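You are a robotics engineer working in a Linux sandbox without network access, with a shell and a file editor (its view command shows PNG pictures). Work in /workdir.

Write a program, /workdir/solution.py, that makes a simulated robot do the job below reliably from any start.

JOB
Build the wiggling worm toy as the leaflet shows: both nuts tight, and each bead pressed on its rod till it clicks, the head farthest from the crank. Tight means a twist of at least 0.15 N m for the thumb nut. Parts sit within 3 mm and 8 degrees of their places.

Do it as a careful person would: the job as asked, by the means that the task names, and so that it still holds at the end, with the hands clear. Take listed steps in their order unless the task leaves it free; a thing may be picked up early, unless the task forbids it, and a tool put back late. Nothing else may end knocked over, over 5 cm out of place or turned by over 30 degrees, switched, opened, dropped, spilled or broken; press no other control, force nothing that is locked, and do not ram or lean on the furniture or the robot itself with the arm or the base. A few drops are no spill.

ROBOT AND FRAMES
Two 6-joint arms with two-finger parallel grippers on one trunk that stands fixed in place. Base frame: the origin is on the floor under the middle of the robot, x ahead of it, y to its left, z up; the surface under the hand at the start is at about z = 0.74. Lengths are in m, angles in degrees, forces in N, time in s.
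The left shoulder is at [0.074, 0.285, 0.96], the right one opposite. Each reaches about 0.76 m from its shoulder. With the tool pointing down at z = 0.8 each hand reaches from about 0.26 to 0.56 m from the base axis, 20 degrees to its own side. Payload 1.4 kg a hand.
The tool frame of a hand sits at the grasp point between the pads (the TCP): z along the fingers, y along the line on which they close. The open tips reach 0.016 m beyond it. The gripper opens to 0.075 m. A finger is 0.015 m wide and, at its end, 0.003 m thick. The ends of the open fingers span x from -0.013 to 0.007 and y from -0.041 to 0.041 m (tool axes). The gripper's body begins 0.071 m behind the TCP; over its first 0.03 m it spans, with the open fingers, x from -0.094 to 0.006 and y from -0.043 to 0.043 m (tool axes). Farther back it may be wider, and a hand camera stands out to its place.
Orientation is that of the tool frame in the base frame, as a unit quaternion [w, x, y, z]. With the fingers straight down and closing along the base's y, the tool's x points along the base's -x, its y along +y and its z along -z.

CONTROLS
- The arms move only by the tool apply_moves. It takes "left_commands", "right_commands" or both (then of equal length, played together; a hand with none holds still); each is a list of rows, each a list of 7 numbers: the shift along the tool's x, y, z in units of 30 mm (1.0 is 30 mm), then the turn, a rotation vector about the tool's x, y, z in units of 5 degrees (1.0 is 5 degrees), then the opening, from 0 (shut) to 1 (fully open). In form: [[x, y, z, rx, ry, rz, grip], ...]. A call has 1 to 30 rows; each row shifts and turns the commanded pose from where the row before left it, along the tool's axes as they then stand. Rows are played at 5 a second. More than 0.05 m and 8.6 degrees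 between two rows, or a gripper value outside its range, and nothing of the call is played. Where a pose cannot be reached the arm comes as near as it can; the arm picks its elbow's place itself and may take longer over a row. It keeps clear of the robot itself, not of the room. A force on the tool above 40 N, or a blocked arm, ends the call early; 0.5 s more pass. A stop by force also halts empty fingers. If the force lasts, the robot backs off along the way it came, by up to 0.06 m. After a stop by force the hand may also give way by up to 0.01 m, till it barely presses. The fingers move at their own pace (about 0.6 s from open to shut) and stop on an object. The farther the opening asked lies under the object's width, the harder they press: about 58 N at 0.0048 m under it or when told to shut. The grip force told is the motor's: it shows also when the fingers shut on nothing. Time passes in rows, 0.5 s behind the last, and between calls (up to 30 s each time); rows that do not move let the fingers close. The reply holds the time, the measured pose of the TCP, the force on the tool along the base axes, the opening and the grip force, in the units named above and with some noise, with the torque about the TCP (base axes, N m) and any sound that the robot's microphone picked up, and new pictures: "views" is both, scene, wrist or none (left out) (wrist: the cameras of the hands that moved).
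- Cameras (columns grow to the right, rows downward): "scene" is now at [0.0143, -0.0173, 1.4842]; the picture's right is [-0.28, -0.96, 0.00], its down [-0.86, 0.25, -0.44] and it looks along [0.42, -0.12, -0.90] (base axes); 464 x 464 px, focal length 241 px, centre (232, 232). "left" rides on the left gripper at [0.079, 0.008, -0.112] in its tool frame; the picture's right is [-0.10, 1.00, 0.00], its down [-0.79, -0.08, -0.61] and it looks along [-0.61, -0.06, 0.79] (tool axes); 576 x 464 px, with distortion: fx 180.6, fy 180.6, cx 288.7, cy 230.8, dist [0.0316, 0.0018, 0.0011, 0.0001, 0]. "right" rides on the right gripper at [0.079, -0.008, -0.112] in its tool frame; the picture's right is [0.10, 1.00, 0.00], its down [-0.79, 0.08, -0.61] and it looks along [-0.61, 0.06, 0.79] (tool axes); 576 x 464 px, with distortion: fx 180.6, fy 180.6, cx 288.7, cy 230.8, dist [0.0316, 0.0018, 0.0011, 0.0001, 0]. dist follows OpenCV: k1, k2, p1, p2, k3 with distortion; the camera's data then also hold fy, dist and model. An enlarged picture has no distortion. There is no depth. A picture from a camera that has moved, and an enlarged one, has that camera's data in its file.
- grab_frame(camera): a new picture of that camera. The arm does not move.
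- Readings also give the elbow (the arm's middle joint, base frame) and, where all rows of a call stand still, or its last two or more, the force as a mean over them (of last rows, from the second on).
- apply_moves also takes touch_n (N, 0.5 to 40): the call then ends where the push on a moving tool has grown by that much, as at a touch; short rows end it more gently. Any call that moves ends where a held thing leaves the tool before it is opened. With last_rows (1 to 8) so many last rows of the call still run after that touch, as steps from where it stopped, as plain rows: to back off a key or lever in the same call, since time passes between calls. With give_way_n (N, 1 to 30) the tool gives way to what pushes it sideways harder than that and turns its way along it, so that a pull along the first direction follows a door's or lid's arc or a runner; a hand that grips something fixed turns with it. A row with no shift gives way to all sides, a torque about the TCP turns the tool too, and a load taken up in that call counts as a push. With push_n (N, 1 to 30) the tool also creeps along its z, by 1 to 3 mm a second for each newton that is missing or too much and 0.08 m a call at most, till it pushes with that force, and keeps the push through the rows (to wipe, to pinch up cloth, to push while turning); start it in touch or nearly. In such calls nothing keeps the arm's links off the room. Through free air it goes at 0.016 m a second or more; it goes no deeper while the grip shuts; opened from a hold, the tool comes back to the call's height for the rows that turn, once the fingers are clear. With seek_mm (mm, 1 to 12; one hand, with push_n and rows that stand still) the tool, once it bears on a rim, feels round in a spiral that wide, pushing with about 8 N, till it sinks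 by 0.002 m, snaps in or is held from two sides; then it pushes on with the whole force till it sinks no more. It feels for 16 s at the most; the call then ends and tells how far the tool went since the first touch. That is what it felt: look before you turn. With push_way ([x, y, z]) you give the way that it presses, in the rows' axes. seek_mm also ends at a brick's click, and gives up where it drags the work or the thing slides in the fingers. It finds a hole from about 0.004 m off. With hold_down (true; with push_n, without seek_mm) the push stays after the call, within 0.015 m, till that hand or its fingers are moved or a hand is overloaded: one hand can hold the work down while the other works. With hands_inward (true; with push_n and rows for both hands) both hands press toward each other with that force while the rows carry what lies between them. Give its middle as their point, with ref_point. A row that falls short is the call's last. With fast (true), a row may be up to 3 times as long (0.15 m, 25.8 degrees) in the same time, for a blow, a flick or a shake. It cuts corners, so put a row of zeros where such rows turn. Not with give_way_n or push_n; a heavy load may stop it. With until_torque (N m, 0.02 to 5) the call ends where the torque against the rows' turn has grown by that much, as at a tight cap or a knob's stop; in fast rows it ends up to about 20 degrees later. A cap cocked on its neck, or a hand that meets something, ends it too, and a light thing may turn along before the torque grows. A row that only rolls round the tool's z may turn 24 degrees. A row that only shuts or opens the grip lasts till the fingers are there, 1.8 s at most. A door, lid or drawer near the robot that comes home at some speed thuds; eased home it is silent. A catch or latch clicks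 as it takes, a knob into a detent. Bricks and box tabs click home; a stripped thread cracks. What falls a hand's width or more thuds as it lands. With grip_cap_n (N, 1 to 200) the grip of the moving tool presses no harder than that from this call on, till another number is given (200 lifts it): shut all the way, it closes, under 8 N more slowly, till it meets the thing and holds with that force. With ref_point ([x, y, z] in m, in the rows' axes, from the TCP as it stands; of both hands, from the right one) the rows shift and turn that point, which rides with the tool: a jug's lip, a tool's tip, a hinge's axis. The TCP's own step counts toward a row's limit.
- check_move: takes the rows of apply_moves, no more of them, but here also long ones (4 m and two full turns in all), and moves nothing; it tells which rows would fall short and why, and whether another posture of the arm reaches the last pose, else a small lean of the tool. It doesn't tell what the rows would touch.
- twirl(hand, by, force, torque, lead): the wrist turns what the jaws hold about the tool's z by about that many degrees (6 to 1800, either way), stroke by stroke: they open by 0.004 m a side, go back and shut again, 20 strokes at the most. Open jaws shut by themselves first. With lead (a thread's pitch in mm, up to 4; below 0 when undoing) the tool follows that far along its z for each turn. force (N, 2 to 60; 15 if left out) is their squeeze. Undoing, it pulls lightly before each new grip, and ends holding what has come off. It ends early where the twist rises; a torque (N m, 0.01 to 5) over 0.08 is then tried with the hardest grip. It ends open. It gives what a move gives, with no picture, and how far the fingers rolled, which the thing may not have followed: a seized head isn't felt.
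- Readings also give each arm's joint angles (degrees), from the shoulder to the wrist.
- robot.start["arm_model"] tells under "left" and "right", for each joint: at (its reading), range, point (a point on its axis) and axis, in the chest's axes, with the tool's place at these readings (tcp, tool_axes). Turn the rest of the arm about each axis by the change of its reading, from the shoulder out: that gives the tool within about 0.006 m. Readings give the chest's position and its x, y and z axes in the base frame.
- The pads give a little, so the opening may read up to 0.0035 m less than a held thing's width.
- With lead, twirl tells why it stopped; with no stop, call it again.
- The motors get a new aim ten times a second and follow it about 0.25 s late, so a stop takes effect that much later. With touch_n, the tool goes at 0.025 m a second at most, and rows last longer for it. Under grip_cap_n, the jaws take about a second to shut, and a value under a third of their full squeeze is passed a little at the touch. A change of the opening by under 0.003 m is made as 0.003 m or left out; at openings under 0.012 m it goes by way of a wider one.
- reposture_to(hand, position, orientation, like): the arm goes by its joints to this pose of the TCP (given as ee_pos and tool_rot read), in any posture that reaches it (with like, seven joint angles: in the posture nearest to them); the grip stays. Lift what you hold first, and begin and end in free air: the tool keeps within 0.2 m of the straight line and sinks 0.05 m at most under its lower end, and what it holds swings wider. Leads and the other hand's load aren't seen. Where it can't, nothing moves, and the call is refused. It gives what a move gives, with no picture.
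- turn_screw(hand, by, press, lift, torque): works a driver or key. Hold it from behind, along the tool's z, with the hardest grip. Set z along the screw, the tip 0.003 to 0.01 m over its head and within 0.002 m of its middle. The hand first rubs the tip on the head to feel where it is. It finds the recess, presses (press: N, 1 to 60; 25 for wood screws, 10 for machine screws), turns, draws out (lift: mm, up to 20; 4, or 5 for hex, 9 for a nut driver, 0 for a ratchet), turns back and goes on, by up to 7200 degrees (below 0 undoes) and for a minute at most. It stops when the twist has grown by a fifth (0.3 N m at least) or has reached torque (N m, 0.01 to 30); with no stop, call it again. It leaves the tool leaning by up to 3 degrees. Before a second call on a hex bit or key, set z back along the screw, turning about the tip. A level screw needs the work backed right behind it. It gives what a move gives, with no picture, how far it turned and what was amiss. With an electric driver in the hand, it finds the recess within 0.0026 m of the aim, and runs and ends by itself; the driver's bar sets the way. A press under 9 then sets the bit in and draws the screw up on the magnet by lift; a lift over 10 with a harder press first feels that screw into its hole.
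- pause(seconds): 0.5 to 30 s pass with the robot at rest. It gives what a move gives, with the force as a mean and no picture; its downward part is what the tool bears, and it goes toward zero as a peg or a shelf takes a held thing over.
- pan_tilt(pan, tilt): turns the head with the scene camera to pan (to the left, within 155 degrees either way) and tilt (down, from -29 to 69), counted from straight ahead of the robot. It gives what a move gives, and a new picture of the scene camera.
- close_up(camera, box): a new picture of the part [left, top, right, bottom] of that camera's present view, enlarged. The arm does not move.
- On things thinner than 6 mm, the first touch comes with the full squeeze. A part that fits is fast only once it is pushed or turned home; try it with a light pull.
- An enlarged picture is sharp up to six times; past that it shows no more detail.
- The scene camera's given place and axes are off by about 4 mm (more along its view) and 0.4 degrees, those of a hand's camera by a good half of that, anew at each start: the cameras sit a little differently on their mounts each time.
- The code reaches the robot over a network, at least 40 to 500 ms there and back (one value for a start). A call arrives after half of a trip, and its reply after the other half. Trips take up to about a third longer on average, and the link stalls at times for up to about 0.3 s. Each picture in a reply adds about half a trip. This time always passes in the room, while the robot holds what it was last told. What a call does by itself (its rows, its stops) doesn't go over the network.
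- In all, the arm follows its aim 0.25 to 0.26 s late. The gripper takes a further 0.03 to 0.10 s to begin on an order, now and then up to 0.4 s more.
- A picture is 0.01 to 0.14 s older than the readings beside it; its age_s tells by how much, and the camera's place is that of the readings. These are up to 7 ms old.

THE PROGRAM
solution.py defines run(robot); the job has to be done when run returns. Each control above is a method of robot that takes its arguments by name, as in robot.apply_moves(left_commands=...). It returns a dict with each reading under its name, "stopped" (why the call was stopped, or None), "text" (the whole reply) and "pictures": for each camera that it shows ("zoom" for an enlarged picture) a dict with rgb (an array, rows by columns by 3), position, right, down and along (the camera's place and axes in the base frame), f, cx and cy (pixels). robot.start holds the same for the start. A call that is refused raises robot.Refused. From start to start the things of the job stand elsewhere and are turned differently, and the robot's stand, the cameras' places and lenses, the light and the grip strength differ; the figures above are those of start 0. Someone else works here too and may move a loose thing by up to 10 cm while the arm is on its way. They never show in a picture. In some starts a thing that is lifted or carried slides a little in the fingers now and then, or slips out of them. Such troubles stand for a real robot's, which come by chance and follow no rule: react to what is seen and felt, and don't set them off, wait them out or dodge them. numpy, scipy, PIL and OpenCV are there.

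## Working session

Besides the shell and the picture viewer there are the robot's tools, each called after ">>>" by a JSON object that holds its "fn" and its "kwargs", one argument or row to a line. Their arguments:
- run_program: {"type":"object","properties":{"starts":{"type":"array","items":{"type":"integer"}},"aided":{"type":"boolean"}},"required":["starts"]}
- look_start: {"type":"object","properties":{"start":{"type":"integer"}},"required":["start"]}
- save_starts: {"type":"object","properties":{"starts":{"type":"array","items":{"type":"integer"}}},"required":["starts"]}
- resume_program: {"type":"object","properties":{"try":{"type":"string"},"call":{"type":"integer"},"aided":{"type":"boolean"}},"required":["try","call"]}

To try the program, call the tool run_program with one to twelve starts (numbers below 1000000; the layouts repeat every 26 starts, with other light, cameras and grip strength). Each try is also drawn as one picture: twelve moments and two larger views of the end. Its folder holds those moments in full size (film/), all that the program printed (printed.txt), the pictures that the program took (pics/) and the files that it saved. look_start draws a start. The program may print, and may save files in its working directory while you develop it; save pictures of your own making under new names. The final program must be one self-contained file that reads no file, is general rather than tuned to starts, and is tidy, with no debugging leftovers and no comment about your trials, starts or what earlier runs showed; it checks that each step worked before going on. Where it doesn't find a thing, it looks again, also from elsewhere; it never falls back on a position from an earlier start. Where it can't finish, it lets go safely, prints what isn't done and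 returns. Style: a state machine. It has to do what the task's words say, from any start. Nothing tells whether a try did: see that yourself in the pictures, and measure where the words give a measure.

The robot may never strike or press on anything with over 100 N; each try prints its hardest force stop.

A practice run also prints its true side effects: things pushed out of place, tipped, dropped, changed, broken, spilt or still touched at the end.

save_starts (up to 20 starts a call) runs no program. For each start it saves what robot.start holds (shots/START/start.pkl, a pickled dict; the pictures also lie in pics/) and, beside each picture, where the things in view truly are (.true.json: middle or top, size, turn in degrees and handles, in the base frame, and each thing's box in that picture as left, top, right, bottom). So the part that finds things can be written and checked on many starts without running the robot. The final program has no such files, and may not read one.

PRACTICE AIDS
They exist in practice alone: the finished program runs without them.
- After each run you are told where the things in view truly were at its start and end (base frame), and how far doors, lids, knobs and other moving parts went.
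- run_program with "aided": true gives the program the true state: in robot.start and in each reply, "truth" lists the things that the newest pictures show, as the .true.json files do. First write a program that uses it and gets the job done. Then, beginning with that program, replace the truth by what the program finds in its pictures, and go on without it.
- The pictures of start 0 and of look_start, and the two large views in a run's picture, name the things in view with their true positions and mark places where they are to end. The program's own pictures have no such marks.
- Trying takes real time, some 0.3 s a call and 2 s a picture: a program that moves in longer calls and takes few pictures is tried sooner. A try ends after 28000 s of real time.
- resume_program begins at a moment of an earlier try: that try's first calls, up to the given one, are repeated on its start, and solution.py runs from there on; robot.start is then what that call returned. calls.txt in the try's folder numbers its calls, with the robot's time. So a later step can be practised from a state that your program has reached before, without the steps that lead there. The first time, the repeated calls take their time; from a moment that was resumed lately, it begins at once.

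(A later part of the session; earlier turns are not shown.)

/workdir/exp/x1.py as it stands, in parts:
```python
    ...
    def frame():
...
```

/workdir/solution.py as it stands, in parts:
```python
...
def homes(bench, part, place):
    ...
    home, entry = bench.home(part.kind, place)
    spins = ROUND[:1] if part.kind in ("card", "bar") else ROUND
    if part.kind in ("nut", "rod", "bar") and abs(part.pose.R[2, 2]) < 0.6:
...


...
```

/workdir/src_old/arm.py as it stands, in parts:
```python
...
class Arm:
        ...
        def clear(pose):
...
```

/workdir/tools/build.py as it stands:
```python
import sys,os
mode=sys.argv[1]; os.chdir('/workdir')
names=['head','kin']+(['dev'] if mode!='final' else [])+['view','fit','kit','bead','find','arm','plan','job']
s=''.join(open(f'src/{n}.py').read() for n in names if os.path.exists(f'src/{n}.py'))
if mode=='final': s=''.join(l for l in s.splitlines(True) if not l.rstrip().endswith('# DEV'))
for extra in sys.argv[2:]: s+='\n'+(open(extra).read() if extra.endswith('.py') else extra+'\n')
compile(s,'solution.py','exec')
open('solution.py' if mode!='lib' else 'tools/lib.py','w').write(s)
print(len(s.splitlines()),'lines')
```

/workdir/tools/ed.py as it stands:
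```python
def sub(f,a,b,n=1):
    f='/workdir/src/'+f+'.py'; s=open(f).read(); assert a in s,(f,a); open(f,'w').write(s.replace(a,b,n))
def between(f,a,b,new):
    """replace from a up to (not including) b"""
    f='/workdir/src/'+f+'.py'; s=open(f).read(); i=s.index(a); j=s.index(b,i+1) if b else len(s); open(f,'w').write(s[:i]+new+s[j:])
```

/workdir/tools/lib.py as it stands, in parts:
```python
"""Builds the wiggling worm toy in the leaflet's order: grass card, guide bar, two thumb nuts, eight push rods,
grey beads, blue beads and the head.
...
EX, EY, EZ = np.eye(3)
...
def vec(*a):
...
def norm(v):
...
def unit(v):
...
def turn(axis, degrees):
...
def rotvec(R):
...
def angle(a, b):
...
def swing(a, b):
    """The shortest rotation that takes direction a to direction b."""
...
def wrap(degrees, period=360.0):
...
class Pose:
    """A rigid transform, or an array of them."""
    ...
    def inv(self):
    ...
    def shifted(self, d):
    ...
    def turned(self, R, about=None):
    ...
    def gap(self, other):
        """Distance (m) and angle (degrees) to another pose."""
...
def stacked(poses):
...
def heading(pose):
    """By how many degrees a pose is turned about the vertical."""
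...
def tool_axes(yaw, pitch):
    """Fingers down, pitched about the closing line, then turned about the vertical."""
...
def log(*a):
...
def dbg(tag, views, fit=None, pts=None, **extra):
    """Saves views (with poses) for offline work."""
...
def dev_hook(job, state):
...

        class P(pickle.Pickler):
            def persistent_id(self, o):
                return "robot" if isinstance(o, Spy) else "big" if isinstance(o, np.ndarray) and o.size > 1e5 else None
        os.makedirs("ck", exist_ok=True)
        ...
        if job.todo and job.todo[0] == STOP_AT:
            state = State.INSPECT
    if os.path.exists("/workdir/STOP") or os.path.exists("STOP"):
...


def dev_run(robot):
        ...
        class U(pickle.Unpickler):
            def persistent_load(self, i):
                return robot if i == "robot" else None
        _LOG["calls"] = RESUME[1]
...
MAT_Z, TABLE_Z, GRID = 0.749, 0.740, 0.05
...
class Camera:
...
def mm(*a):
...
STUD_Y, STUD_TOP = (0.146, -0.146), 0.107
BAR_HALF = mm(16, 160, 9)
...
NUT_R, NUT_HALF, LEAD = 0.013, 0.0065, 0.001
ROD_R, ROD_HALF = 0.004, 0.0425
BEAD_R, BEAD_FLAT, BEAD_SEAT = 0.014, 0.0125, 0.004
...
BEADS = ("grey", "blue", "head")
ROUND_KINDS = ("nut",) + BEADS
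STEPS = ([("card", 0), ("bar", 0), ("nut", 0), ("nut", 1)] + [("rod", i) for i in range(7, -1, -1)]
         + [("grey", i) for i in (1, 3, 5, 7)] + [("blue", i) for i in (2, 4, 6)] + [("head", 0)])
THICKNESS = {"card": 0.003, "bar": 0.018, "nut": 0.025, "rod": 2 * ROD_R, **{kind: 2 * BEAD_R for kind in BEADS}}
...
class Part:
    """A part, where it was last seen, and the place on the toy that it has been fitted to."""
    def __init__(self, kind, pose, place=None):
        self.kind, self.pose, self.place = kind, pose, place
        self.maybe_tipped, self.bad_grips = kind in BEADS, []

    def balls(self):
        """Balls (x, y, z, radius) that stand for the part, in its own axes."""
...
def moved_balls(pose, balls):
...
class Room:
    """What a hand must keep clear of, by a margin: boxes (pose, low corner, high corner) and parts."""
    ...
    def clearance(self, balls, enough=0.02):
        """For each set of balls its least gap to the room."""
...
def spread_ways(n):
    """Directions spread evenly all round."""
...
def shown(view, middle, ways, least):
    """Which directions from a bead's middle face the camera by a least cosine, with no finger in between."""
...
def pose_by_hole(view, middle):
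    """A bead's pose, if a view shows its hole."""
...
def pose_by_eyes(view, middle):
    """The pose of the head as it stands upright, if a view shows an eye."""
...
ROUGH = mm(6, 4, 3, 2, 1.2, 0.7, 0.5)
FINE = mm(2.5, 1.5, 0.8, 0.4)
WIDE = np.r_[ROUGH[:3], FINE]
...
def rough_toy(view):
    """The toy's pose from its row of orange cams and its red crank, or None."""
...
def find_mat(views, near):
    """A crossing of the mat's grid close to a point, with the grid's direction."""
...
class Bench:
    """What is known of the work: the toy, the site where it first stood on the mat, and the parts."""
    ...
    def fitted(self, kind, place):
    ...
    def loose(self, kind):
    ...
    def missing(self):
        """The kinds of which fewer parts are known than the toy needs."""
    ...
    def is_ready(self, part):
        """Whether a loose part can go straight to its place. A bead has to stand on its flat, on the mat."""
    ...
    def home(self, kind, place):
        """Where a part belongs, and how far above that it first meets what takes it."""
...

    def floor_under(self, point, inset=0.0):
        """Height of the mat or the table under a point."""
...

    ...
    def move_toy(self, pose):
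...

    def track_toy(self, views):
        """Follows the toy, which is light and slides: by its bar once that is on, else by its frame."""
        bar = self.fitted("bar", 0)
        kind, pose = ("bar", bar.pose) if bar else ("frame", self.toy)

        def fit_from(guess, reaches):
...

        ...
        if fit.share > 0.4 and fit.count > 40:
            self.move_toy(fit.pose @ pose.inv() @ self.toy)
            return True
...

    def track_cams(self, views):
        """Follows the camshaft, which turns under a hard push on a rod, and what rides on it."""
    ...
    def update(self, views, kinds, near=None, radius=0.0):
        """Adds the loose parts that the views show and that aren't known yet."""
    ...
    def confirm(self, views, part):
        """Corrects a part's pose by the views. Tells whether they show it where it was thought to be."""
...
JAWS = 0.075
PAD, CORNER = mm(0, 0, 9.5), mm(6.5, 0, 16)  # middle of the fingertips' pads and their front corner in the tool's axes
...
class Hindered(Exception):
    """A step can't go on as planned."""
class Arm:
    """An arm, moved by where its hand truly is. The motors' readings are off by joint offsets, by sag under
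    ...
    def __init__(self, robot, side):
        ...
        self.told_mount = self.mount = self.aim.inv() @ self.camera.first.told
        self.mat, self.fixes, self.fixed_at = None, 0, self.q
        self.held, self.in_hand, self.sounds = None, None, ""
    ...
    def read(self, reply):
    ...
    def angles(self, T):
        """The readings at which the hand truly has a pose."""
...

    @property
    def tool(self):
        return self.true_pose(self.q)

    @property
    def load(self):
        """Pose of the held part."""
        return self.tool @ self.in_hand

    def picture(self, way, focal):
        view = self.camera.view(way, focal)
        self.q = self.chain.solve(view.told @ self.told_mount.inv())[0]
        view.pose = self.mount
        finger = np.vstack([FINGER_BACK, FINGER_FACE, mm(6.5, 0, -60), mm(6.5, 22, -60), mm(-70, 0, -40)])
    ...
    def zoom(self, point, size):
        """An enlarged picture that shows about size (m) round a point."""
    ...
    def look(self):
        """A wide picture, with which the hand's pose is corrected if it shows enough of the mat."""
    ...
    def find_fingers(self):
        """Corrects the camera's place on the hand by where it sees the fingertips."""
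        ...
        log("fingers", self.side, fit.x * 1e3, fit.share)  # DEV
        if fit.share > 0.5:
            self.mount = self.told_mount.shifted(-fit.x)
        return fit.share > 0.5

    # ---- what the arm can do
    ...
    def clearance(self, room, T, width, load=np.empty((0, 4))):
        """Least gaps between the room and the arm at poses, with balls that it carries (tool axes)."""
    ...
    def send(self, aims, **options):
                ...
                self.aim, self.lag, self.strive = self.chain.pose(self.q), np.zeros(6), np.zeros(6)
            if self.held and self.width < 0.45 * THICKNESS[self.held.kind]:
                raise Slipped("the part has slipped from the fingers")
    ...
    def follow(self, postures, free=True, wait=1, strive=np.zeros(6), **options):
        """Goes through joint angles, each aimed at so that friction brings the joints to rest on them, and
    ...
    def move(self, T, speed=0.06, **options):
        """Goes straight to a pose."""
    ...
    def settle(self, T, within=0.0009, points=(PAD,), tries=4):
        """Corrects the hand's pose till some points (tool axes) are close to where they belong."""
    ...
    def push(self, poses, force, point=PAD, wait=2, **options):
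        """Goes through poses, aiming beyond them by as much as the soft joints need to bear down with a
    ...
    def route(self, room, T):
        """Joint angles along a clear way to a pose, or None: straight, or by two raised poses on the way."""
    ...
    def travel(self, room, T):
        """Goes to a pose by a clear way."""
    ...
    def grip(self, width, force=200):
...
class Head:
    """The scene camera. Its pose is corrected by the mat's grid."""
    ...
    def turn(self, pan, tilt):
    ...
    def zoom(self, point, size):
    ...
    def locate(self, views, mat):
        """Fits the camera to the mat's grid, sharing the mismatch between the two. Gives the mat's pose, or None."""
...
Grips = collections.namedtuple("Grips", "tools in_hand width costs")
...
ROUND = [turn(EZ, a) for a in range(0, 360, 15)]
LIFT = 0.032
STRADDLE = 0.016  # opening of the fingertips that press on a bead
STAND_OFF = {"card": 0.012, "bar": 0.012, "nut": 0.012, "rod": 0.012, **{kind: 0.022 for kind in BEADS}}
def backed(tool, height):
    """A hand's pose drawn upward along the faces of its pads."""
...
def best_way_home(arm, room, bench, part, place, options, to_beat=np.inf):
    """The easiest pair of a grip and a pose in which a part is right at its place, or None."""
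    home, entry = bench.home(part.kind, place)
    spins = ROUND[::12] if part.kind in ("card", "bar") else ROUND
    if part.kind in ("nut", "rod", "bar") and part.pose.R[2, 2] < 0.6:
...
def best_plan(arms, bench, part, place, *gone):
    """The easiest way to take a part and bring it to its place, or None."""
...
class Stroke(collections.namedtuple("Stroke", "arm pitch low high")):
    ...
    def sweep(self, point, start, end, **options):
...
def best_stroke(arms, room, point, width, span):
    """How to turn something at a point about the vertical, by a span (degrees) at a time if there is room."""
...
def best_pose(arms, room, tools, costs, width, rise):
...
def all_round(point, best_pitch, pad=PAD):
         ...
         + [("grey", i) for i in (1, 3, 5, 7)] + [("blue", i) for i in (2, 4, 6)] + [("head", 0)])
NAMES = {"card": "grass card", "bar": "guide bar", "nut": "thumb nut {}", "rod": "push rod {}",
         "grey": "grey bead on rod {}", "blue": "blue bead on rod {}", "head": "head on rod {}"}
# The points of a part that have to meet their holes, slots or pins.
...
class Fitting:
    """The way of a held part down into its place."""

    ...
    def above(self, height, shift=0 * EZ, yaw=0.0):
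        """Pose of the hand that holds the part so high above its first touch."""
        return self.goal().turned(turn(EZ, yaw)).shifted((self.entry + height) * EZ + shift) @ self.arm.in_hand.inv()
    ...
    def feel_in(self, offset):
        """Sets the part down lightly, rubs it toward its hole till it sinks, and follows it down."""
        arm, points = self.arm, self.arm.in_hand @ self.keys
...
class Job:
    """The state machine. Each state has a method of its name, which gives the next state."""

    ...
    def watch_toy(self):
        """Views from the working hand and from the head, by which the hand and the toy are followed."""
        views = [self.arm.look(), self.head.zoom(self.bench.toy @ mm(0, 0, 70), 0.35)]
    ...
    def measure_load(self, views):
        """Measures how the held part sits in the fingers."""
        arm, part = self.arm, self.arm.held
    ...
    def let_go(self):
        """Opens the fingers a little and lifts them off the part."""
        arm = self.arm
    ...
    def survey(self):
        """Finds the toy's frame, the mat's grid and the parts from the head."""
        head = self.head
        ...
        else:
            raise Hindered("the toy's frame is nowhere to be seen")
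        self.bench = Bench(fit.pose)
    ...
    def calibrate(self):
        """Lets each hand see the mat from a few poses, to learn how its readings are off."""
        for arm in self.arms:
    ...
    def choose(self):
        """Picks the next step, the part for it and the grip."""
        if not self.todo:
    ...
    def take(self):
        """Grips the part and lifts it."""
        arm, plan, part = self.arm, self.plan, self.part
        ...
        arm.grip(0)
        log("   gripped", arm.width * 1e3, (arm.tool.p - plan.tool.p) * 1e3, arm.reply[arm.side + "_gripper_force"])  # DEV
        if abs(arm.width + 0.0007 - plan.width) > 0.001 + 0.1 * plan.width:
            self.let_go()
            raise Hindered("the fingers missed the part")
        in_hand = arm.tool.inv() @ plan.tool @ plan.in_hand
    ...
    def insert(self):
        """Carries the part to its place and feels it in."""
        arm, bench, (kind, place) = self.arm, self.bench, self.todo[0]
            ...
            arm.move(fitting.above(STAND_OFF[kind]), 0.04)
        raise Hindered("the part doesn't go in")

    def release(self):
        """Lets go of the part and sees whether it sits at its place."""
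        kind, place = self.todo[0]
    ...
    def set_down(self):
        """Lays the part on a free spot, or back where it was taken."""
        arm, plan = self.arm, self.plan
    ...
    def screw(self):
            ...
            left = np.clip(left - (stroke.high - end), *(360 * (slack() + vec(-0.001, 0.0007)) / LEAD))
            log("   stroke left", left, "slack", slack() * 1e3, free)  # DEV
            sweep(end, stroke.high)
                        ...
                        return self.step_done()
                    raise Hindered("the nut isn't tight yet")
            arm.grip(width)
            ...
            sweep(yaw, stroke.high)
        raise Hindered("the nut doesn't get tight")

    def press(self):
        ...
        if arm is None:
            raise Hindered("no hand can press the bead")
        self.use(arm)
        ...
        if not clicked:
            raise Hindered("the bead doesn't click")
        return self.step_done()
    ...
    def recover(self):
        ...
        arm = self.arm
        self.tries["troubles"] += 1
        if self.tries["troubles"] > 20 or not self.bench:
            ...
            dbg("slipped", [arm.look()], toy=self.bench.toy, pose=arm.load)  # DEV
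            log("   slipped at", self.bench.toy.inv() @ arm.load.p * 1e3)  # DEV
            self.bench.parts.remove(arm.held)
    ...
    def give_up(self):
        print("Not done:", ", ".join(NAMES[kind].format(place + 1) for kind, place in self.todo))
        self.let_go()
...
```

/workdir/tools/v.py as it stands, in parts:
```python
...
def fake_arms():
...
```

```bash
cd /workdir && cat > src/job.py <<'E'


# ---------------------------------------------------------------- the job
NAMES = {"card": "grass card", "bar": "guide bar", "nut": "thumb nut {}", "rod": "push rod {}",
         "grey": "grey bead on rod {}", "blue": "blue bead on rod {}", "head": "head on rod {}"}
# The points of a part that have to meet their holes, slots or pins.
KEYS = {"card": [mm(0, 118, 0), mm(0, -118, 0)], "bar": [vec(0, y, -BAR_HALF[2]) for y in STUD_Y],
        "nut": [-NUT_HALF * EZ], "rod": [-ROD_HALF * EZ], **{kind: [-BEAD_FLAT * EZ] for kind in BEADS}}
ZOOM = {"card": 0.12, "bar": 0.12, "nut": 0.06, "rod": 0.12, **{kind: 0.06 for kind in BEADS}}
PROUD = {"card": 0.0, "bar": 0.0, "nut": 0.006, "rod": 0.0, **{kind: 0.001 for kind in BEADS}}  # before it is fastened
NOOKS = np.array([mm(x, y, 0) for x in (-140, 75) for y in (-440, -260, -80, 100, 290)] + [mm(200, -330, 0)])
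MOST_TRIES, MOST_TROUBLES = 24, 30

State = enum.Enum("State", "SURVEY CALIBRATE CHOOSE SEARCH EXAMINE APPROACH TAKE INSERT SET_DOWN RELEASE "
                           "SCREW TIGHTEN PRESS INSPECT ALIGN FACE RECOVER GIVE_UP DONE")


class Fitting:
    """The way of a held part down into its place."""

    def __init__(self, arm, bench, place, goal):
        self.arm, self.bench, self.kind, self.place = arm, bench, arm.held.kind, place
        home, self.entry = bench.home(self.kind, place)
        self.spin = Pose(home.R.T @ goal.R)
        self.keys = self.spin.inv() @ np.array(KEYS[self.kind])

    def goal(self):
        return self.bench.home(self.kind, self.place)[0] @ self.spin

    def above(self, height, shift=0 * EZ, yaw=0.0):
        """Pose of the hand that holds the part so high above its first touch."""
        return self.goal().turned(turn(EZ, yaw)).shifted((self.entry + height) * EZ + shift) @ self.arm.in_hand.inv()

    def misses(self):
        return self.arm.load @ self.keys - self.goal() @ self.keys

    def is_in(self, within):
        log("   miss", *self.misses() * 1e3, "entry", self.entry * 1e3)  # DEV
        return self.misses()[:, 2].max() < PROUD[self.kind] + within

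    def feel_in(self, offset):
        """Sets the part down lightly, rubs it toward its hole till it sinks, and follows it down."""
        arm, points = self.arm, self.arm.in_hand @ self.keys
        lead, yaw = offset + 0.0005 * unit((arm.chain.base - arm.tool.p) * (1, 1, 0)), 0.0
        arm.settle(self.above(0.003, lead), 0.002, points, 1)
        arm.look()
        arm.settle(self.above(0.003, lead), 0.0009, points, 3)
        log("   hover", *self.misses() * 1e3)  # DEV
        arm.move(self.above(-0.004, lead), 0.015, free=False)
        rubs = 2 if self.kind in BEADS else 6
        while not self.is_in(0.0012) and rubs > 0:
            misses = self.misses()
            depth = max(self.entry - misses[:, 2].max() - 0.001, 0)
            height = max(-0.004 - 4 * depth, PROUD[self.kind] - self.entry - 0.003)
            if depth > 0.001:
                lead, yaw, rubs = 0 * EZ, 0.0, rubs - 0.5
                arm.move(self.above(height), 0.025, free=False)
                continue
            lead = np.clip(lead - 0.8 * (misses.mean(0) - offset), -0.004, 0.004) * (1, 1, 0)
            if len(misses) > 1:
                yaw = np.clip(yaw - 0.8 * heading(arm.load @ self.goal().inv()), -1.5, 1.5)
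            ways = [lead + 0.002 * R[:, 0] for R in ROUND[::4]] + [lead]
            arm.follow([arm.angles(self.above(height, way, yaw)) for way in ways], free=False)
            rubs -= 1
            if rubs % 2:
                arm.look()
        return self.is_in(0.005)


class Job:
    """The state machine. Each state has a method of its name, which gives the next state."""

    def __init__(self, robot):
        self.arms = [Arm(robot, side) for side in ("left", "right")]
        self.head, self.bench = Head(robot, self.arms), None
        self.todo, self.tries, self.flaws = list(STEPS), collections.Counter(), []
        self.arm, self.part, self.plan, self.stroke = self.arms[0], None, None, None
        self.troubles = (Slipped, Hindered, robot.Refused, np.linalg.LinAlgError)

    def run(self, state=State.SURVEY):
        while state is not State.DONE:
            state = dev_hook(self, state)  # DEV
            try:
                state = getattr(self, state.name.lower())()
            except self.troubles as trouble:
                print(f"{state.name.lower()}: {trouble}")
                log("TROUBLE", repr(trouble))  # DEV
                state = State.DONE if state is State.GIVE_UP else State.RECOVER

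    # ---- helpers
    def room(self, *without, margin=0.0):
        return self.bench.room(self.arm.held, *without, margin=margin) if self.bench else Room()

    def try_again(self, what, most):
        self.tries[what] += 1
        return self.tries[what] <= most

    def step_done(self):
        self.todo.pop(0)
        return State.CHOOSE

    def park(self, *arms):
        for arm in arms:
            if arm.tool.gap(arm.rest)[0] > 0.03:
                arm.travel(self.room(), arm.rest)

    def use(self, arm):
        self.park(*(other for other in self.arms if other is not arm))
        self.arm = arm

    def view_from(self, tools, costs):
        """Brings an open hand to the best of some poses. Tells whether there is one that it can get to."""
        for _ in range(3):
            arm, tool = best_pose(self.arms, self.room(margin=0.007), tools, costs, 0.056, 0.02)
            if arm is None:
                break
            self.use(arm)
            arm.opening = 0.056
            if arm.route(self.room(), tool) is not None:
                arm.travel(self.room(), tool)
                return True
            costs = np.where(np.linalg.norm(tools.R - tool.R, axis=(1, 2)) < 0.6, np.inf, costs)
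        return False

    def toy_view(self):
        return self.head.zoom(self.bench.toy @ mm(0, 0, 70), 0.35)

    def watch_toy(self):
        """Views from the working hand and from the head, by which the hand and the toy are followed."""
        views = [self.arm.look(), self.toy_view()]
        if self.arm.held:
            self.arm.held.pose = self.arm.load
        if not self.bench.track_toy(views):
            rough = rough_toy(self.head.zoom(self.bench.site.p, 0.8))
            if rough:
                self.bench.track_toy(views, rough)
        return views

    def measure_load(self, views):
        """Measures how the held part sits in the fingers."""
        arm, part = self.arm, self.arm.held
        long = part.kind in ("card", "bar")
        views = views + [arm.zoom(arm.tool @ PAD if long else arm.load.p, ZOOM[part.kind])]
        part.pose = arm.load
        fit = self.bench.fit(views, part.kind, arm.load, FINE, mm(1, 0.7, 1), (1, 3, 1 if long else 4), arm.tool.R)
        slid = self.bench.fit(views, part.kind, arm.load, WIDE, mm(6, 1, 6), (1, 8, 2), arm.tool.R)
        log("   in hand", fit.x[:3] * 1e3, np.degrees(fit.x[3:6]) if len(fit.x) > 4 else "", fit.x[-1], fit.share, fit.count, slid.share)  # DEV
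        fit = slid if slid.share > max(fit.share + 0.1, 0.5) else fit
        dbg("hand_" + part.kind, views, fit, pose=fit.pose, tool=arm.tool, toy=self.bench.toy)  # DEV
        if fit.share > 0.35:
            part.pose, arm.in_hand = fit.pose, arm.tool.inv() @ fit.pose

    def let_go(self):
        """Opens the fingers a little and lifts them off the part."""
        arm = self.arm
        if arm.held:
            arm.held.pose, arm.held = arm.load, None
        arm.grip(min(arm.width + 0.008, JAWS))
        arm.move(backed(arm.tool, LIFT), 0.05)

    def still_lies(self, views):
        """Whether the chosen part lies where it was seen. If it is gone, it is looked for round about."""
        bench, part, before = self.bench, self.part, self.part.pose
        if bench.confirm(views, part):
            return before.gap(part.pose)[0] < 0.008 and angle(before.R[:, 2], part.pose.R[:, 2]) < 8
        bench.parts.remove(part)
        bench.update(views[:1], [part.kind], before.p, 0.13)
        bench.empty_spots.append(before.p)
        return False

    def sits(self, part):
        """Looks at a fitted part, and tells whether it is at its place."""
        bench, views = self.bench, self.watch_toy()
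        if part.kind not in ("card", "bar"):
            views.append(self.arm.zoom(part.pose.p + 0.02 * (part.kind == "rod") * EZ, ZOOM[part.kind]))
        return bench.confirm(views, part) and bench.is_home(part, PROUD[part.kind])

    def arrived(self, kind, place):
        """Looks whether a part has got to its place, and notes it there if so."""
        bench = self.bench
        if kind == "bar":
            self.watch_toy()
        toy, part = bench.toy, Part(kind, bench.home(kind, place)[0].shifted(PROUD[kind] * EZ), place)
        bench.parts.append(part)
        if not self.sits(part) or (kind == "bar" and toy.gap(bench.toy)[0] > 0.004):
            bench.parts.remove(part)
        elif kind == "bar":
            part.pose = bench.home(kind, place)[0]
        return part in bench.parts

    # ---- finding the work
    def survey(self):
        """Finds the toy's frame, the mat's grid and the parts from the head."""
        head = self.head
        self.park(*self.arms)
        for pan, tilt in ((0, 57), (-15, 62), (15, 62), (0, 45), (-35, 50), (35, 50)):
            head.turn(pan, tilt)
            along = head.pose.R[:, 2]
            whole = head.zoom(head.pose.p + along * (MAT_Z - head.pose.p[2]) / along[2], 0.9)
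            toy = rough_toy(whole)
            if toy is None:
                continue
            views = [head.zoom(toy @ vec(x, y, 0), 0.36) for x in (-0.11, 0.1) for y in (-0.3, -0.06, 0.18)]
            mat = head.locate(views, find_mat(views, toy.p))
            toy = mat and rough_toy(head.place(whole))
            fit = toy and Bench(toy).fit(views, "frame", toy, np.r_[mm(10, 8), ROUGH], mm(10, 10, 0), (0, 0, 3))
            if fit and fit.share > 0.3:
                break
        else:
            raise Hindered("the toy's frame is nowhere to be seen")
        self.bench = Bench(fit.pose)
        for arm in self.arms:
            arm.mat = mat
        self.bench.update(views, NAMES)
        for part in self.bench.parts:
            part.maybe_tipped &= bool(self.bench.floor_under(part.pose.p, 0.003) < MAT_Z)
        log("site", fit.pose.p * 1e3, heading(fit.pose), fit.share, self.bench.missing())  # DEV
        dbg("survey", views, toy=fit.pose, pts=[p.pose.p for p in self.bench.parts])  # DEV
        return State.CALIBRATE

    def calibrate(self):
        """Lets each hand see the mat from a few poses, to learn how its readings are off."""
        for arm in self.arms:
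            sign = arm.chain.sign
            for y, z, yaw, pitch in ((-170, 200, 0, 15), (-100, 150, 60, 25), (-30, 140, 20, 35),
                                     (-60, 190, 40, 10), (-120, 170, 25, 25)):
                if not arm.is_calibrated:
                    self.use(arm)
                    arm.travel(self.room(), self.bench.site @ Pose(tool_axes(sign * yaw, pitch), mm(-75, sign * y, z)))
                    arm.look()
                    if arm.fingers_seen < 0.6:
                        arm.find_fingers()
            if not arm.is_calibrated:
                raise Hindered(f"the {arm.side} hand doesn't see the mat or its fingers")
        return State.SEARCH if self.bench.missing() else State.CHOOSE

    def choose(self):
        """Picks the next step, the part for it and the grip."""
        if not self.todo:
            return State.INSPECT
        arms, bench, (kind, place) = self.arms, self.bench, self.todo[0]
        if not self.try_again((kind, place), MOST_TRIES):
            return State.GIVE_UP
        if self.part and self.part not in bench.parts and self.part.kind in bench.missing():
            return State.SEARCH
        self.part, loose = bench.fitted(kind, place), bench.loose(kind)
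        if self.part:
            return State.SCREW if kind == "nut" else State.PRESS if kind in BEADS else self.step_done()
        plans = {part: best_plan(arms, bench, part, place) for part in loose if bench.is_ready(part)}
        if kind in ROUND_KINDS and not any(plans.values()):
            plans = {part: best_rest(arms, bench, part, place) for part in loose if not part.maybe_tipped}
        if any(plans.values()):
            self.part, self.plan = min((pair for pair in plans.items() if pair[1]), key=lambda pair: pair[1].cost)
            return State.APPROACH
        self.part = next((part for part in loose if part.maybe_tipped), None)
        return State.EXAMINE if self.part else State.SEARCH

    def search(self):
        """Looks for missing parts: at the next step's place, from the head, then with the hands, first where
        one was last seen. If none is missing but none can be taken, it looks for the loose ones anew."""
        bench, (kind, place) = self.bench, self.todo[0]
        if not self.try_again(("search", kind, place), 6):
            return State.GIVE_UP
        near, self.part = self.part.pose.p if self.part else bench.site @ NOOKS[1], None
        if not bench.missing():
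            bench.parts = [part for part in bench.parts if part.place is not None or part.kind not in ROUND_KINDS + (kind,)]
        elif kind in bench.missing() and self.tries["insert", kind, place]:
            if self.view_from(*all_round(bench.home(kind, place)[0].p + 0.08 * EZ, 25)) and self.arrived(kind, place):
                return State.CHOOSE
        self.park(*self.arms)
        views = [self.head.zoom(bench.site @ vec(x, y, 0), 0.34) for x in (-0.11, 0.12) for y in (-0.42, -0.2, 0.02, 0.24)]
        bench.update(views, bench.missing())
        dbg("search", views, toy=bench.toy, pts=[p.pose.p for p in bench.parts])  # DEV
        spots = list(bench.site @ NOOKS)
        while spots and bench.missing():
            near = spots.pop(int(np.argmin([norm(spot - near) for spot in spots])))
            if self.view_from(*all_round(near + 0.16 * EZ, 10)):
                view = self.arm.look()
                bench.update([view], bench.missing())
                dbg("sweep", view, toy=bench.toy, pts=[p.pose.p for p in bench.parts])  # DEV
        if bench.missing():
            bench.empty_spots.clear()
        log("   missing", bench.missing())  # DEV
        return State.CHOOSE

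    def examine(self):
        """Looks at a bead from several sides till its hole shows. If it doesn't, the bead stands on it."""
        bench, bead = self.bench, self.part
        tools, costs = all_round(bead.pose.p + 0.01 * EZ, 36, mm(-22, 0, 44))
        eyes = tools @ self.arm.mount.p - bead.pose.p
        eyes /= np.linalg.norm(eyes, axis=1, keepdims=True)
        ways, pose = spread_ways(300)[40:], None
        for _ in range(4):
            news = np.sum(eyes @ ways.T > 0.35, 1)
            if pose or not self.view_from(tools, np.where(news > 5, 0.3 * costs - 5 * news / (news.max() + 1), np.inf)):
                break
            views = [self.arm.look(), self.arm.zoom(bead.pose.p, ZOOM[bead.kind])]
            fit = bench.fit(views[1:], bead.kind, bead.pose, WIDE, 0.004)
            if fit.share < 0.42 and not self.still_lies(views):
                return State.CHOOSE
            dbg("examine", views[1], fit, pose=fit.pose, toy=bench.toy)  # DEV
            pose = pose_by_hole(views[1], fit.pose.p)
            ways = ways[~shown(views[1], bead.pose.p, ways, 0.35)]
        bead.pose, bead.maybe_tipped = Pose(pose and pose.R, bead.pose.p), False
        log("   tilt", angle(bead.pose.R[:, 2], EZ), "unseen", len(ways))  # DEV
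        return State.CHOOSE

    # ---- fitting a part
    def approach(self):
        """Brings the open hand over the part and checks that it still lies there, with nothing new beside it."""
        plan, part, bench = self.plan, self.part, self.bench
        self.use(plan.arm)
        log("   plan", plan.arm.side, plan.cost, "at", bench.toy.inv() @ part.pose.p * 1e3, plan.arm.angles(plan.tool).round(), "pitch", np.degrees(np.arcsin(-plan.tool.R[2, :2])), "" if plan.is_home else (bench.site.inv() @ plan.goal.p * 1e3, round(angle(plan.goal.R[:, 2], EZ))))  # DEV
        self.arm.opening = plan.width + 0.026
        self.arm.travel(self.room(), backed(plan.tool, LIFT))
        views, before, known = [self.arm.look(), self.arm.zoom(plan.tool @ PAD, ZOOM[part.kind])], part.pose, len(bench.parts)
        if not self.still_lies(views):
            return State.CHOOSE
        tipped = part.kind in BEADS and pose_by_hole(views[1], part.pose.p)
        bench.update(views[:1], ROUND_KINDS, plan.tool.p, 0.07)
        if len(bench.parts) > known or (tipped and angle(tipped.R[:, 2], before.R[:, 2]) > 8):
            part.pose = tipped or part.pose
            return State.CHOOSE
        self.plan = plan._replace(tool=part.pose @ before.inv() @ plan.tool)
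        return State.TAKE

    def take(self):
        """Grips the part and lifts it."""
        arm, plan, part = self.arm, self.plan, self.part
        arm.opening = plan.width + 0.012
        arm.settle(backed(plan.tool, 0.02), 0.002, tries=2)
        arm.move(backed(plan.tool, 0.004), 0.04)
        view = arm.look()
        if part.kind in ("card", "bar") and not self.still_lies([view]):
            arm.move(backed(plan.tool, LIFT))
            return State.CHOOSE
        arm.settle(plan.tool, 0.001, tries=3)
        arm.grip(0)
        log("   gripped", arm.width * 1e3, (arm.tool.p - plan.tool.p) * 1e3, arm.reply[arm.side + "_gripper_force"])  # DEV
        if abs(arm.width + 0.0007 - plan.width) > 0.001 + 0.1 * plan.width:
            self.let_go()
            raise Hindered("the fingers missed the part")
        in_hand = arm.tool.inv() @ plan.tool @ plan.in_hand
        arm.held, arm.in_hand = part, Pose(plan.in_hand.R, in_hand.p * (1, 0, 1))
        arm.move(plan.tool.shifted(LIFT * EZ), 0.04)
        self.measure_load([arm.look()])
        return State.INSERT if plan.is_home else State.SET_DOWN

    def insert(self):
        """Carries the part to its place and feels it in."""
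        arm, bench, (kind, place) = self.arm, self.bench, self.todo[0]
        self.tries["insert", kind, place] += 1
        as_held = Grips(stacked([arm.tool]), stacked([arm.in_hand]), self.plan.width, vec(0))
        plan = best_way_home(arm, self.room(), bench, self.part, place, as_held) or self.plan
        fitting = Fitting(arm, bench, place, plan.goal)
        rod = bench.fitted("rod", place) if kind in BEADS else None
        afar = [self.head.zoom(rod.pose.p, 0.2)] if rod else []
        arm.travel(self.room(), fitting.above(STAND_OFF[kind]))
        arm.sounds = ""
        for offset in 0.001 * np.array([0 * EX, 0 * EX, -EX, 0 * EX, EX, EY, -EY]):
            views = self.watch_toy()
            self.measure_load(views)
            if rod:
                bench.confirm((afar or views[1:]) + [views[0], arm.zoom(rod.pose @ (0.03 * EZ), 0.09)], rod)
            afar = []
            if fitting.feel_in(offset):
                self.measure_load(self.watch_toy())
                if fitting.is_in(0.003) and np.abs(fitting.misses()[:, :2]).max() < (0.008 if rod else 0.005):
                    return State.RELEASE
            arm.move(fitting.above(STAND_OFF[kind], fitting.misses().mean(0) * (1, 1, 0)), 0.04)
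        raise Hindered("the part doesn't go in")

    def release(self):
        """Lets go of the part and sees whether it sits at its place."""
        self.let_go()
        self.bench.parts.remove(self.part)
        if not self.arrived(*self.todo[0]):
            raise Hindered("the part isn't seen at its place")
        return self.step_done() if self.part.kind in BEADS and self.arm.heard_snap else State.CHOOSE

    def set_down(self):
        """Lays the part on a free spot, or back where it was taken."""
        arm, plan = self.arm, self.plan
        there = plan.tool @ plan.in_hand if plan.is_home else plan.goal
        arm.travel(self.room(), (there @ arm.in_hand.inv()).shifted(LIFT * EZ))
        self.measure_load([arm.look()])
        tool = there @ arm.in_hand.inv()
        for _ in range(5):
            arm.settle(tool.shifted((0.004 if self.part.kind in ROUND_KINDS else 0.026) * EZ), 0.0015, tries=2)
            arm.look()
            arm.move(tool.shifted(-0.002 * EZ), 0.015, free=False)
            log("   down", (arm.load.p - there.p) * 1e3)  # DEV
            if arm.load.p[2] < there.p[2] + 0.005:
                self.let_go()
                self.part.maybe_tipped = self.part.kind in BEADS and not (self.part.hole_seen and there.R[2, 2] > 0.97)
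                if self.part.kind in ROUND_KINDS:
                    self.part.pose = Pose(swing(there.R[:, 2], EZ) @ there.R, vec(*self.part.pose.p[:2], there.p[2]))
                return State.CHOOSE
        raise Hindered("the part can't be set down")

    # ---- fastening it
    def reach_round(self, part, point, width, span):
        """Brings open fingers round a fitted part, at the upper end of a stroke that turns it."""
        self.stroke = best_stroke(self.arms, self.room(part), point, width, span)
        if self.stroke is None:
            raise Hindered("no hand can turn the part")
        log("   stroke", self.stroke.arm.side, self.stroke[1:])  # DEV
        self.use(self.stroke.arm)
        self.arm.opening = width
        self.arm.travel(self.room(), backed(self.stroke.pose(point, self.stroke.high), LIFT))

    def slack(self):
        """How far the nut stands above the bar."""
        return self.part.pose.p[2] - self.bench.home("nut", self.part.place)[0].p[2]

    def nut_grip(self):
        return self.bench.home("nut", self.part.place)[0].p + (self.slack() + 0.003) * EZ

    def screw(self):
        """Runs a nut down its stud with a light grip."""
        nut, width = self.part, THICKNESS["nut"] + 0.011
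        self.reach_round(nut, self.nut_grip(), width, 120)
        arm, stroke = self.arm, self.stroke
        self.sits(nut)
        arm.move(stroke.pose(self.nut_grip(), stroke.high), 0.04)
        fresh = abs(self.slack() - PROUD["nut"]) < 0.001
        left = 360 * PROUD["nut"] / LEAD - 45 if fresh else 360 * (self.slack() - 0.0007) / LEAD
        for k in range(80):
            end = max(stroke.low, stroke.high - left)
            if stroke.high - end < 20:
                return State.TIGHTEN
            arm.grip(0, 6)
            free = stroke.sweep(self.nut_grip(), stroke.high, end, free=False, until_torque=0.15)
            arm.grip(width)
            nut.pose = nut.pose.shifted((end - stroke.high) / 360 * LEAD * EZ)
            if k % 3 == 0 or left < 400 or not free:
                self.sits(nut)
            left = np.clip(left - (stroke.high - end), *(360 * (self.slack() + vec(-0.001, 0.0007)) / LEAD))
            log("   stroke left", left, "slack", self.slack() * 1e3, free)  # DEV
            stroke.sweep(self.nut_grip(), end, stroke.high)
            left = left if free or self.slack() > 0.001 else 0
        raise Hindered("the nut doesn't run down")

    def tighten(self):
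        """Turns the nut on with a hard grip, bearing down on it, till the twist is well over what is asked."""
        arm, bench, stroke = self.arm, self.bench, self.stroke
        for _ in range(10):
            arm.look()
            arm.settle(stroke.pose(self.nut_grip(), stroke.high))
            arm.grip(0)
            self.watch_toy()
            yaw, twists, first = stroke.high, [0.0] * 3, heading(bench.toy)
            while yaw > stroke.low:
                yaw -= 8 if np.mean(twists[-2:]) < 0.11 else 3
                arm.push([stroke.pose(self.nut_grip(), yaw)], 4.0, wait=5)
                twists.append((arm.moment + np.cross(arm.tool.p - self.nut_grip(), arm.force))[2])
                bench.track_toy([self.toy_view()])
                dragged = wrap(first - heading(bench.toy))
                log("   twist", yaw, twists[-1], "dragged", dragged, "lag", np.degrees(rotvec(arm.aim.R @ arm.chain.pose(arm.q + arm.strive).R.T))[2])  # DEV
                if np.mean(twists[-2:]) > 0.3 or dragged > 1.0:
                    self.let_go()
                    if self.sits(self.part) and np.mean(sorted(twists)[-2:]) > 0.22 and self.slack() < 0.0015:
                        return self.step_done()
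                    raise Hindered("the nut isn't tight yet")
            arm.grip(THICKNESS["nut"] + 0.011)
            self.sits(self.part)
            stroke.sweep(self.nut_grip(), yaw, stroke.high)
        raise Hindered("the nut doesn't get tight")

    def bear_on(self, bead, forces, enough):
        """Bears down on a bead with one force after the other till a test says that it is enough.
        Tells whether the bead is at its place afterwards."""
        bench = self.bench
        crown = np.sqrt(BEAD_R ** 2 - STRADDLE ** 2 / 4) * EZ
        tools, costs = all_round(bead.pose.p + crown, 16, CORNER)
        costs = np.where(tools.R[:, 2, 0] < -0.1, costs + 1 + tools.R[:, :, 0] @ bench.toy.R[:, 0], np.inf)
        arm, tool = best_pose(self.arms, self.room(bead), tools, costs, STRADDLE, LIFT)
        if arm is None:
            raise Hindered("no hand can press the bead")
        self.use(arm)
        log("   press", arm.side, arm.angles(tool).round(), "pitch", np.degrees(np.arcsin(-tool.R[2, :2])))  # DEV
        arm.opening, arm.sounds, before = STRADDLE, "", bead.pose.p
        arm.travel(self.room(), tool.shifted(0.015 * EZ))
        self.sits(bead)
        tool = tool.shifted(bead.pose.p - before)
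        arm.settle(tool.shifted(0.004 * EZ), 0.0012, [CORNER], 3)
        arm.move(tool.shifted(-0.001 * EZ), 0.015, free=False)
        for force in forces:
            arm.push([tool.shifted((arm.tool.p - tool.p) * EZ)] * 2, force, CORNER, 1)
            if enough() or norm(arm.tool @ CORNER - tool @ CORNER) > 0.02:
                break
        log("   pressed", force, (arm.tool @ CORNER - tool @ CORNER) * 1e3, arm.force, arm.sounds)  # DEV
        arm.push([tool.shifted((arm.tool.p - tool.p) * EZ)] * 4, 0, CORNER, 1)
        arm.move(tool.shifted(0.02 * EZ), 0.04)
        bench.track_cams(self.watch_toy())
        return self.sits(bead)

    def press(self):
        """Presses a bead on its rod, harder and harder, till it clicks."""
        if not self.bear_on(self.part, (4, *range(8, 35, 2)), lambda: self.arm.heard_snap) and not self.arm.heard_snap:
            self.bench.parts.remove(self.part)
            raise Hindered("the bead isn't on its rod")
        if not self.arm.heard_snap:
            if self.try_again(("press", self.part.place), 2):
                raise Hindered("the bead doesn't click")
            self.flaws.append(f"no click was heard from the bead on rod {self.part.place + 1}")
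        return self.step_done()

    # ---- ending
    def inspect(self):
        """With the hands clear, sees whether all parts sit, the camshaft stands as it did and the head looks ahead."""
        bench = self.bench
        self.park(*self.arms)
        views = [self.head.zoom(bench.toy @ mm(0, y, 90), 0.24) for y in (-70, 70)]
        bench.track_toy(views)
        bench.track_cams(views)
        doubtful = [step for step in STEPS if not (bench.confirm(views, bench.fitted(*step)) and bench.is_home(bench.fitted(*step)))]
        face = pose_by_eyes(views[1], bench.fitted("head", 0).pose.p)
        log("   inspect", doubtful, "phase", bench.phase, "face", face and heading(bench.toy.inv() @ face), "toy", (bench.site.inv() @ bench.toy).p * 1e3, heading(bench.site.inv() @ bench.toy))  # DEV
        dbg("inspect", views, toy=bench.toy, pts=[p.pose.p for p in bench.parts])  # DEV
        if abs(bench.phase) > 12 and self.try_again("align", 8):
            return State.ALIGN
        if not (face and abs(heading(bench.toy.inv() @ face)) < 4.5) and self.try_again("face", 3):
            return State.FACE
        if not (face and abs(heading(bench.toy.inv() @ face)) < 8):
            self.flaws.append("the head isn't seen to look ahead")
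        for kind, place in doubtful:
            part = bench.fitted(kind, place)
            if not (self.view_from(*all_round(part.pose.p * (1, 1, 0) + vec(-0.03, 0, MAT_Z + 0.18), 25)) and self.sits(part)):
                self.flaws.append(f"the {NAMES[kind].format(place + 1)} isn't seen at its place")
        self.park(*self.arms)
        print("Not sure to be done: " + "; ".join(self.flaws) if self.flaws else "The toy is built.")
        return State.DONE

    def align(self):
        """Turns the camshaft back, where pressing has turned it, by bearing on a bead whose cam stands aside."""
        bench, side = self.bench, np.sign(self.bench.phase)
        sixths = max(int((abs(bench.phase) - 12) // 60), 0)

        def enough():
            bench.track_cams([self.toy_view()])
            return wrap(side * bench.phase - 60 * sixths) < 7

        self.bear_on(next(part for part in bench.parts if part.kind in BEADS and part.place == 3 + side * (1 - sixths)),
                     (4, *range(8, 30)), enough)
        return State.INSPECT

    def face(self):
        """Turns the head with its rod, stroke by stroke, till the eyes look ahead."""
        bench, head, width = self.bench, self.bench.fitted("head", 0), 2 * BEAD_R + 0.008
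        self.reach_round(head, head.pose.p, width, 60)
        arm, stroke, span = self.arm, self.stroke, self.stroke.high - self.stroke.low
        for _ in range(24):
            views = self.watch_toy() + [arm.zoom(head.pose.p, ZOOM["head"])]
            bench.confirm(views, head)
            face = pose_by_eyes(views[2], head.pose.p)
            wrong = heading(bench.toy.inv() @ face) if face else span
            log("   face", bool(face), wrong)  # DEV
            if abs(wrong) < 2.5:
                break
            start, end = (stroke.low + stroke.high + np.clip(wrong, -span, span) * vec(1, -1)) / 2
            arm.move(backed(stroke.pose(head.pose.p, start), LIFT))
            arm.settle(stroke.pose(head.pose.p, start), 0.0012, tries=3)
            arm.grip(0, 15)
            stroke.sweep(head.pose.p, start, end, free=False)
            arm.grip(width)
            arm.move(backed(stroke.pose(head.pose.p, end), LIFT))
        return State.INSPECT

    def recover(self):
        """After a slip or a hindrance: frees the hand and takes up the work again."""
        arm = self.arm
        if not self.try_again("troubles", MOST_TROUBLES):
            return State.GIVE_UP
        if not self.bench or not all(hand.is_calibrated for hand in self.arms):
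            return State.SURVEY if self.try_again("survey", 2) else State.GIVE_UP
        if self.plan and self.part:
            self.part.bad_grips.append(self.plan.tool.R)
        if arm.has_lost_load:
            log("   slipped at", self.bench.toy.inv() @ arm.load.p * 1e3)  # DEV
            arm.held.pose = arm.load
            self.bench.parts.remove(arm.held)
            arm.held = None
            dbg("slipped", [arm.look(), self.toy_view()], toy=self.bench.toy, pose=self.part.pose)  # DEV
        if not arm.held:
            return State.CHOOSE
        self.part.hole_seen = False
        return State.SET_DOWN if self.try_again(("set down", *self.todo[0]), 4) else State.GIVE_UP

    def give_up(self):
        """Tells what isn't done, lowers a held part on to what is under it and draws the hands back."""
        print("Not done:", ", ".join(NAMES[kind].format(place + 1) for kind, place in self.todo) or "the last check")
        arm = self.arm
        if arm.held and not arm.has_lost_load:
            way = stacked(arm.tool.shifted(-drop * EZ) for drop in np.arange(0, 0.4, 0.002))
            gaps = arm.clearance(self.room(), way, arm.width, moved_balls(arm.in_hand, arm.held.balls()))
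            arm.move(way[np.argmax(gaps < 0.001)], 0.04, free=False)
            self.let_go()
        arm.held = None
        self.park(*self.arms)
        return State.DONE


def run(robot):
    if dev_run(robot):  # DEV
        return  # DEV
    Job(robot).run()
E
cd tools && python3 - <<'E'
from ed import *
sub('kit','self.maybe_tipped, self.bad_grips = kind in BEADS, []','self.maybe_tipped, self.hole_seen, self.bad_grips = kind in BEADS, False, []')
sub('job','bead.pose, bead.maybe_tipped = Pose(pose and pose.R, bead.pose.p), False','bead.pose, bead.maybe_tipped, bead.hole_seen = Pose(pose and pose.R, bead.pose.p), False, bool(pose)')
sub('arm','self.mat, self.fixes, self.fixed_at = None, 0, self.q','self.mat, self.fixes, self.fixed_at, self.fingers_seen = None, 0, self.q, 0.0')
sub('arm','''    def picture(self''','''    @property
    def is_calibrated(self):
        return self.fixes >= 3 and self.fingers_seen > 0.45

    @property
    def has_lost_load(self):
        return bool(self.held) and self.width < 0.45 * THICKNESS[self.held.kind]

    @property
    def heard_snap(self):
        return "snap" in self.sounds or "click" in self.sounds

    def picture(self''')
sub('arm','if self.held and self.width < 0.45 * THICKNESS[self.held.kind]:','if self.has_lost_load:')
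sub('arm','''        if fit.share > 0.5:
            self.mount = self.told_mount.shifted(-fit.x)
        return fit.share > 0.5
''','''        if fit.share > max(self.fingers_seen, 0.45):
            self.mount, self.fingers_seen = self.told_mount.shifted(-fit.x), fit.share
''')
sub('find','''    def track_toy(self, views):
        """Follows the toy, which is light and slides: by its bar once that is on, else by its frame."""
        bar = self.fitted("bar", 0)
        kind, pose = ("bar", bar.pose) if bar else ("frame", self.toy)
''','''    def track_toy(self, views, toy=None):
        """Follows the toy, which is light and slides, from where it was or from a new guess: by its bar once
        that is on, else by its frame. Tells whether the views show it."""
        bar = self.fitted("bar", 0)
        kind, on_toy = ("bar", self.toy.inv() @ bar.pose) if bar else ("frame", Pose())
        pose = (toy or self.toy) @ on_toy
''')
sub('find','self.move_toy(fit.pose @ pose.inv() @ self.toy)','self.move_toy(fit.pose @ on_toy.inv())')
sub('find','''    def floor_under(''','''    def is_home(self, part, proud=0.0):
        """Whether a fitted part is at its place, or stands at most so far proud of it. A bead sways with its rod."""
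        off = self.home(part.kind, part.place)[0].inv() @ part.pose
        log("   placed", part.kind, part.place, off.p * 1e3, angle(off.R[:, 2], EZ))  # DEV
        aside = 0.008 if part.kind in BEADS else 0.0035
        return norm(off.p[:2]) < aside and -0.0035 < off.p[2] < proud + 0.0035 and angle(off.R[:, 2], EZ) < 8

    def floor_under(''')
sub('dev','''                return "robot" if isinstance(o, Spy) else''','''                return "robot" if isinstance(o, Spy) else "refused" if o is job.troubles[2] else''')
sub('dev','return robot if i == "robot" else None','return robot if i == "robot" else robot.Refused if i == "refused" else None')
sub('dev','state = State.INSPECT','state = State.GIVE_UP')
E
cd .. && python3 tools/build.py lib && python3 -m pyflakes tools/lib.py; cd tools; cat > t.py <<'E'
from v import *
A=fake_arms()
for x,y in [(.51,-.063),(.56,-.063),(.56,-.013),(.565,-.063)]:
    b=Bench(Pose(None,(x,y,MAT_Z)))
    for k,p in STEPS: b.parts.append(Part(k,b.home(k,p)[0],p))
    h=b.fitted('head',0); out=[]
    for up in(0,.003):
        s=best_stroke(A,b.room(h),h.pose.p+up*EZ,.036,60); out.append(s and (s.arm.side[0],s.pitch,s.low,s.high))
    print(x,y,out)
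E
python3 t.py; grep -h " toy " ../runs/024*/log.txt | awk '{print $(NF-1)}' | sort -n | head -5; du -sh ../runs/024_start12
```

```text
2310 lines
0.51 -0.063 [('l', 40, -100, -50), ('l', 40, -100, -50)]
0.56 -0.063 [('l', 52, -90, -50), ('l', 46, -80, -50)]
0.56 -0.013 [('l', 52, -90, -50), ('l', 40, -80, -50)]
0.565 -0.063 [('l', 58, -90, -50), ('l', 46, -80, -50)]
0.506
0.513
0.514
0.515
0.516
103M	../runs/024_start12
python3.13: No module named pyflakes
```

```bash
cd /workdir/tools && python3 - <<'E'
from ed import *
sub('plan','spins = ROUND[::12] if','spins = ROUND[:1] if')
E
cd .. && cat > exp/patch.py <<'E'
Goals=collections.namedtuple("Goals","a b c d")
Part.maybe_tipped=False; Part.hole_seen=False; Part.bad_grips=[]; Arm.fingers_seen=1; Camera.gain=1.0; Bench.empty_spots=[]; Job.flaws=[]; Job.troubles=(Slipped,Hindered,np.linalg.LinAlgError)
_run=Job.run
def _r(s,state):
    s.plan=None
    for p in s.bench.parts:
        p.bad_grips=[]; p.maybe_tipped=bool(p.kind in BEADS and p.place is None and s.bench.floor_under(p.pose.p,.003)<MAT_Z)
    _run(s,state)
Job.run=_r
E
python3 tools/build.py dev exp/patch.py 'RESUME=("024_start12",1066)'; sed -n 1064,1068p runs/024_start12/calls.txt | cut -c1-150; cat > tools/names.py <<'E'
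"""undefined / unused names in lib.py"""
import ast,builtins,sys,re
src=open(sys.argv[1] if len(sys.argv)>1 else '/workdir/tools/lib.py').read(); T=ast.parse(src)
defined=set(dir(builtins))
for n in ast.walk(T):
    if isinstance(n,(ast.FunctionDef,ast.ClassDef)): defined.add(n.name)
    elif isinstance(n,ast.Name) and isinstance(n.ctx,ast.Store): defined.add(n.id)
    elif isinstance(n,ast.arg): defined.add(n.arg)
    elif isinstance(n,ast.alias): defined.add((n.asname or n.name).split('.')[0])
    elif isinstance(n,ast.ExceptHandler) and n.name: defined.add(n.name)
print('undefined',{n.id for n in ast.walk(T) if isinstance(n,ast.Name)}-defined)
print('unused',[d for d in defined-set(dir(builtins)) if len(re.findall(r'\b'+d+r'\b',src))<2])
E
python3 tools/names.py solution.py
```

```text
2322 lines
1064 1765.6 s close_up
1065 1766.3 s close_up
1066 1767.1 s close_up
1067 1772.1 s apply_moves
1068 1772.5 s close_up
undefined set()
unused ['recover', 'tighten', 'calibrate', 'set_down', '__call__', 'screw', 'give_up', '__getattr__', 'release', 'persistent_load', 'choose', '__getitem__', 'truth_near', 'persistent_id', '__matmul__', 'approach']
```

>>> {"fn": "resume_program", "kwargs": {
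  "try": "024_start12",
  "call": 1066
}}

```text
start 12: the program ran to its end; ended at 2286 s after 347 calls; force stops 0; side effects: none; picture: runs/026_start12/film.png
truly, at the start (base frame, m): guide bar middle [0.365, -0.063, 0.758], turned -90.0 degrees; grass card middle [0.61, -0.063, 0.773], turned -90.0 degrees; push rod middle [0.42, 0.204, 0.791], turned -90.0 degrees; push rod middle [0.47, 0.204, 0.791], turned -90.0 degrees; push rod middle [0.52, 0.204, 0.791], turned -90.0 degrees; push rod middle [0.57, 0.204, 0.791], turned -90.0 degrees; push rod middle [0.42, 0.156, 0.791], turned -90.0 degrees; push rod middle [0.47, 0.156, 0.791], turned -90.0 degrees; push rod middle [0.52, 0.156, 0.791], turned -90.0 degrees; push rod middle [0.57, 0.156, 0.791], turned -90.0 degrees; thumb nut middle [0.432, -0.183, 0.755], turned 19.0 degrees; thumb nut middle [0.421, 0.033, 0.755], turned -139.0 degrees; body bead middle [0.472, -0.353, 0.762], turned -37.0 degrees; body bead middle [0.679, -0.364, 0.762], turned 81.0 degrees; body bead middle [0.331, -0.303, 0.762], turned -13.0 degrees; body bead middle [0.321, -0.392, 0.762], turned -66.0 degrees
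truly, at the end (base frame, m): guide bar middle [0.502, -0.054, 0.832], turned -95.0 degrees; grass card middle [0.47, -0.051, 0.784], turned -95.0 degrees; push rod middle [0.509, 0.052, 0.857], turned -62.0 degrees; push rod middle [0.506, 0.02, 0.855], turned -85.0 degrees; push rod middle [0.506, -0.01, 0.849], turned -110.0 degrees; push rod middle [0.501, -0.068, 0.847], turned -109.0 degrees; push rod middle [0.492, -0.159, 0.855], turned -110.0 degrees; push rod middle [0.496, -0.129, 0.857], turned -121.0 degrees; push rod middle [0.497, -0.1, 0.853], turned -110.0 degrees; push rod middle [0.502, -0.039, 0.845], turned -109.0 degrees; thumb nut middle [0.489, -0.199, 0.847], turned 51.0 degrees; thumb nut middle [0.513, 0.092, 0.847], turned -147.0 degrees; head bead middle [0.508, 0.053, 0.897], turned -94.0 degrees; body bead middle [0.504, 0.021, 0.894], turned 26.0 degrees; body bead middle [0.497, -0.129, 0.897], turned 166.0 degrees; body bead middle [0.494, -0.101, 0.892], turned 28.0 degrees
The toy is built.
```

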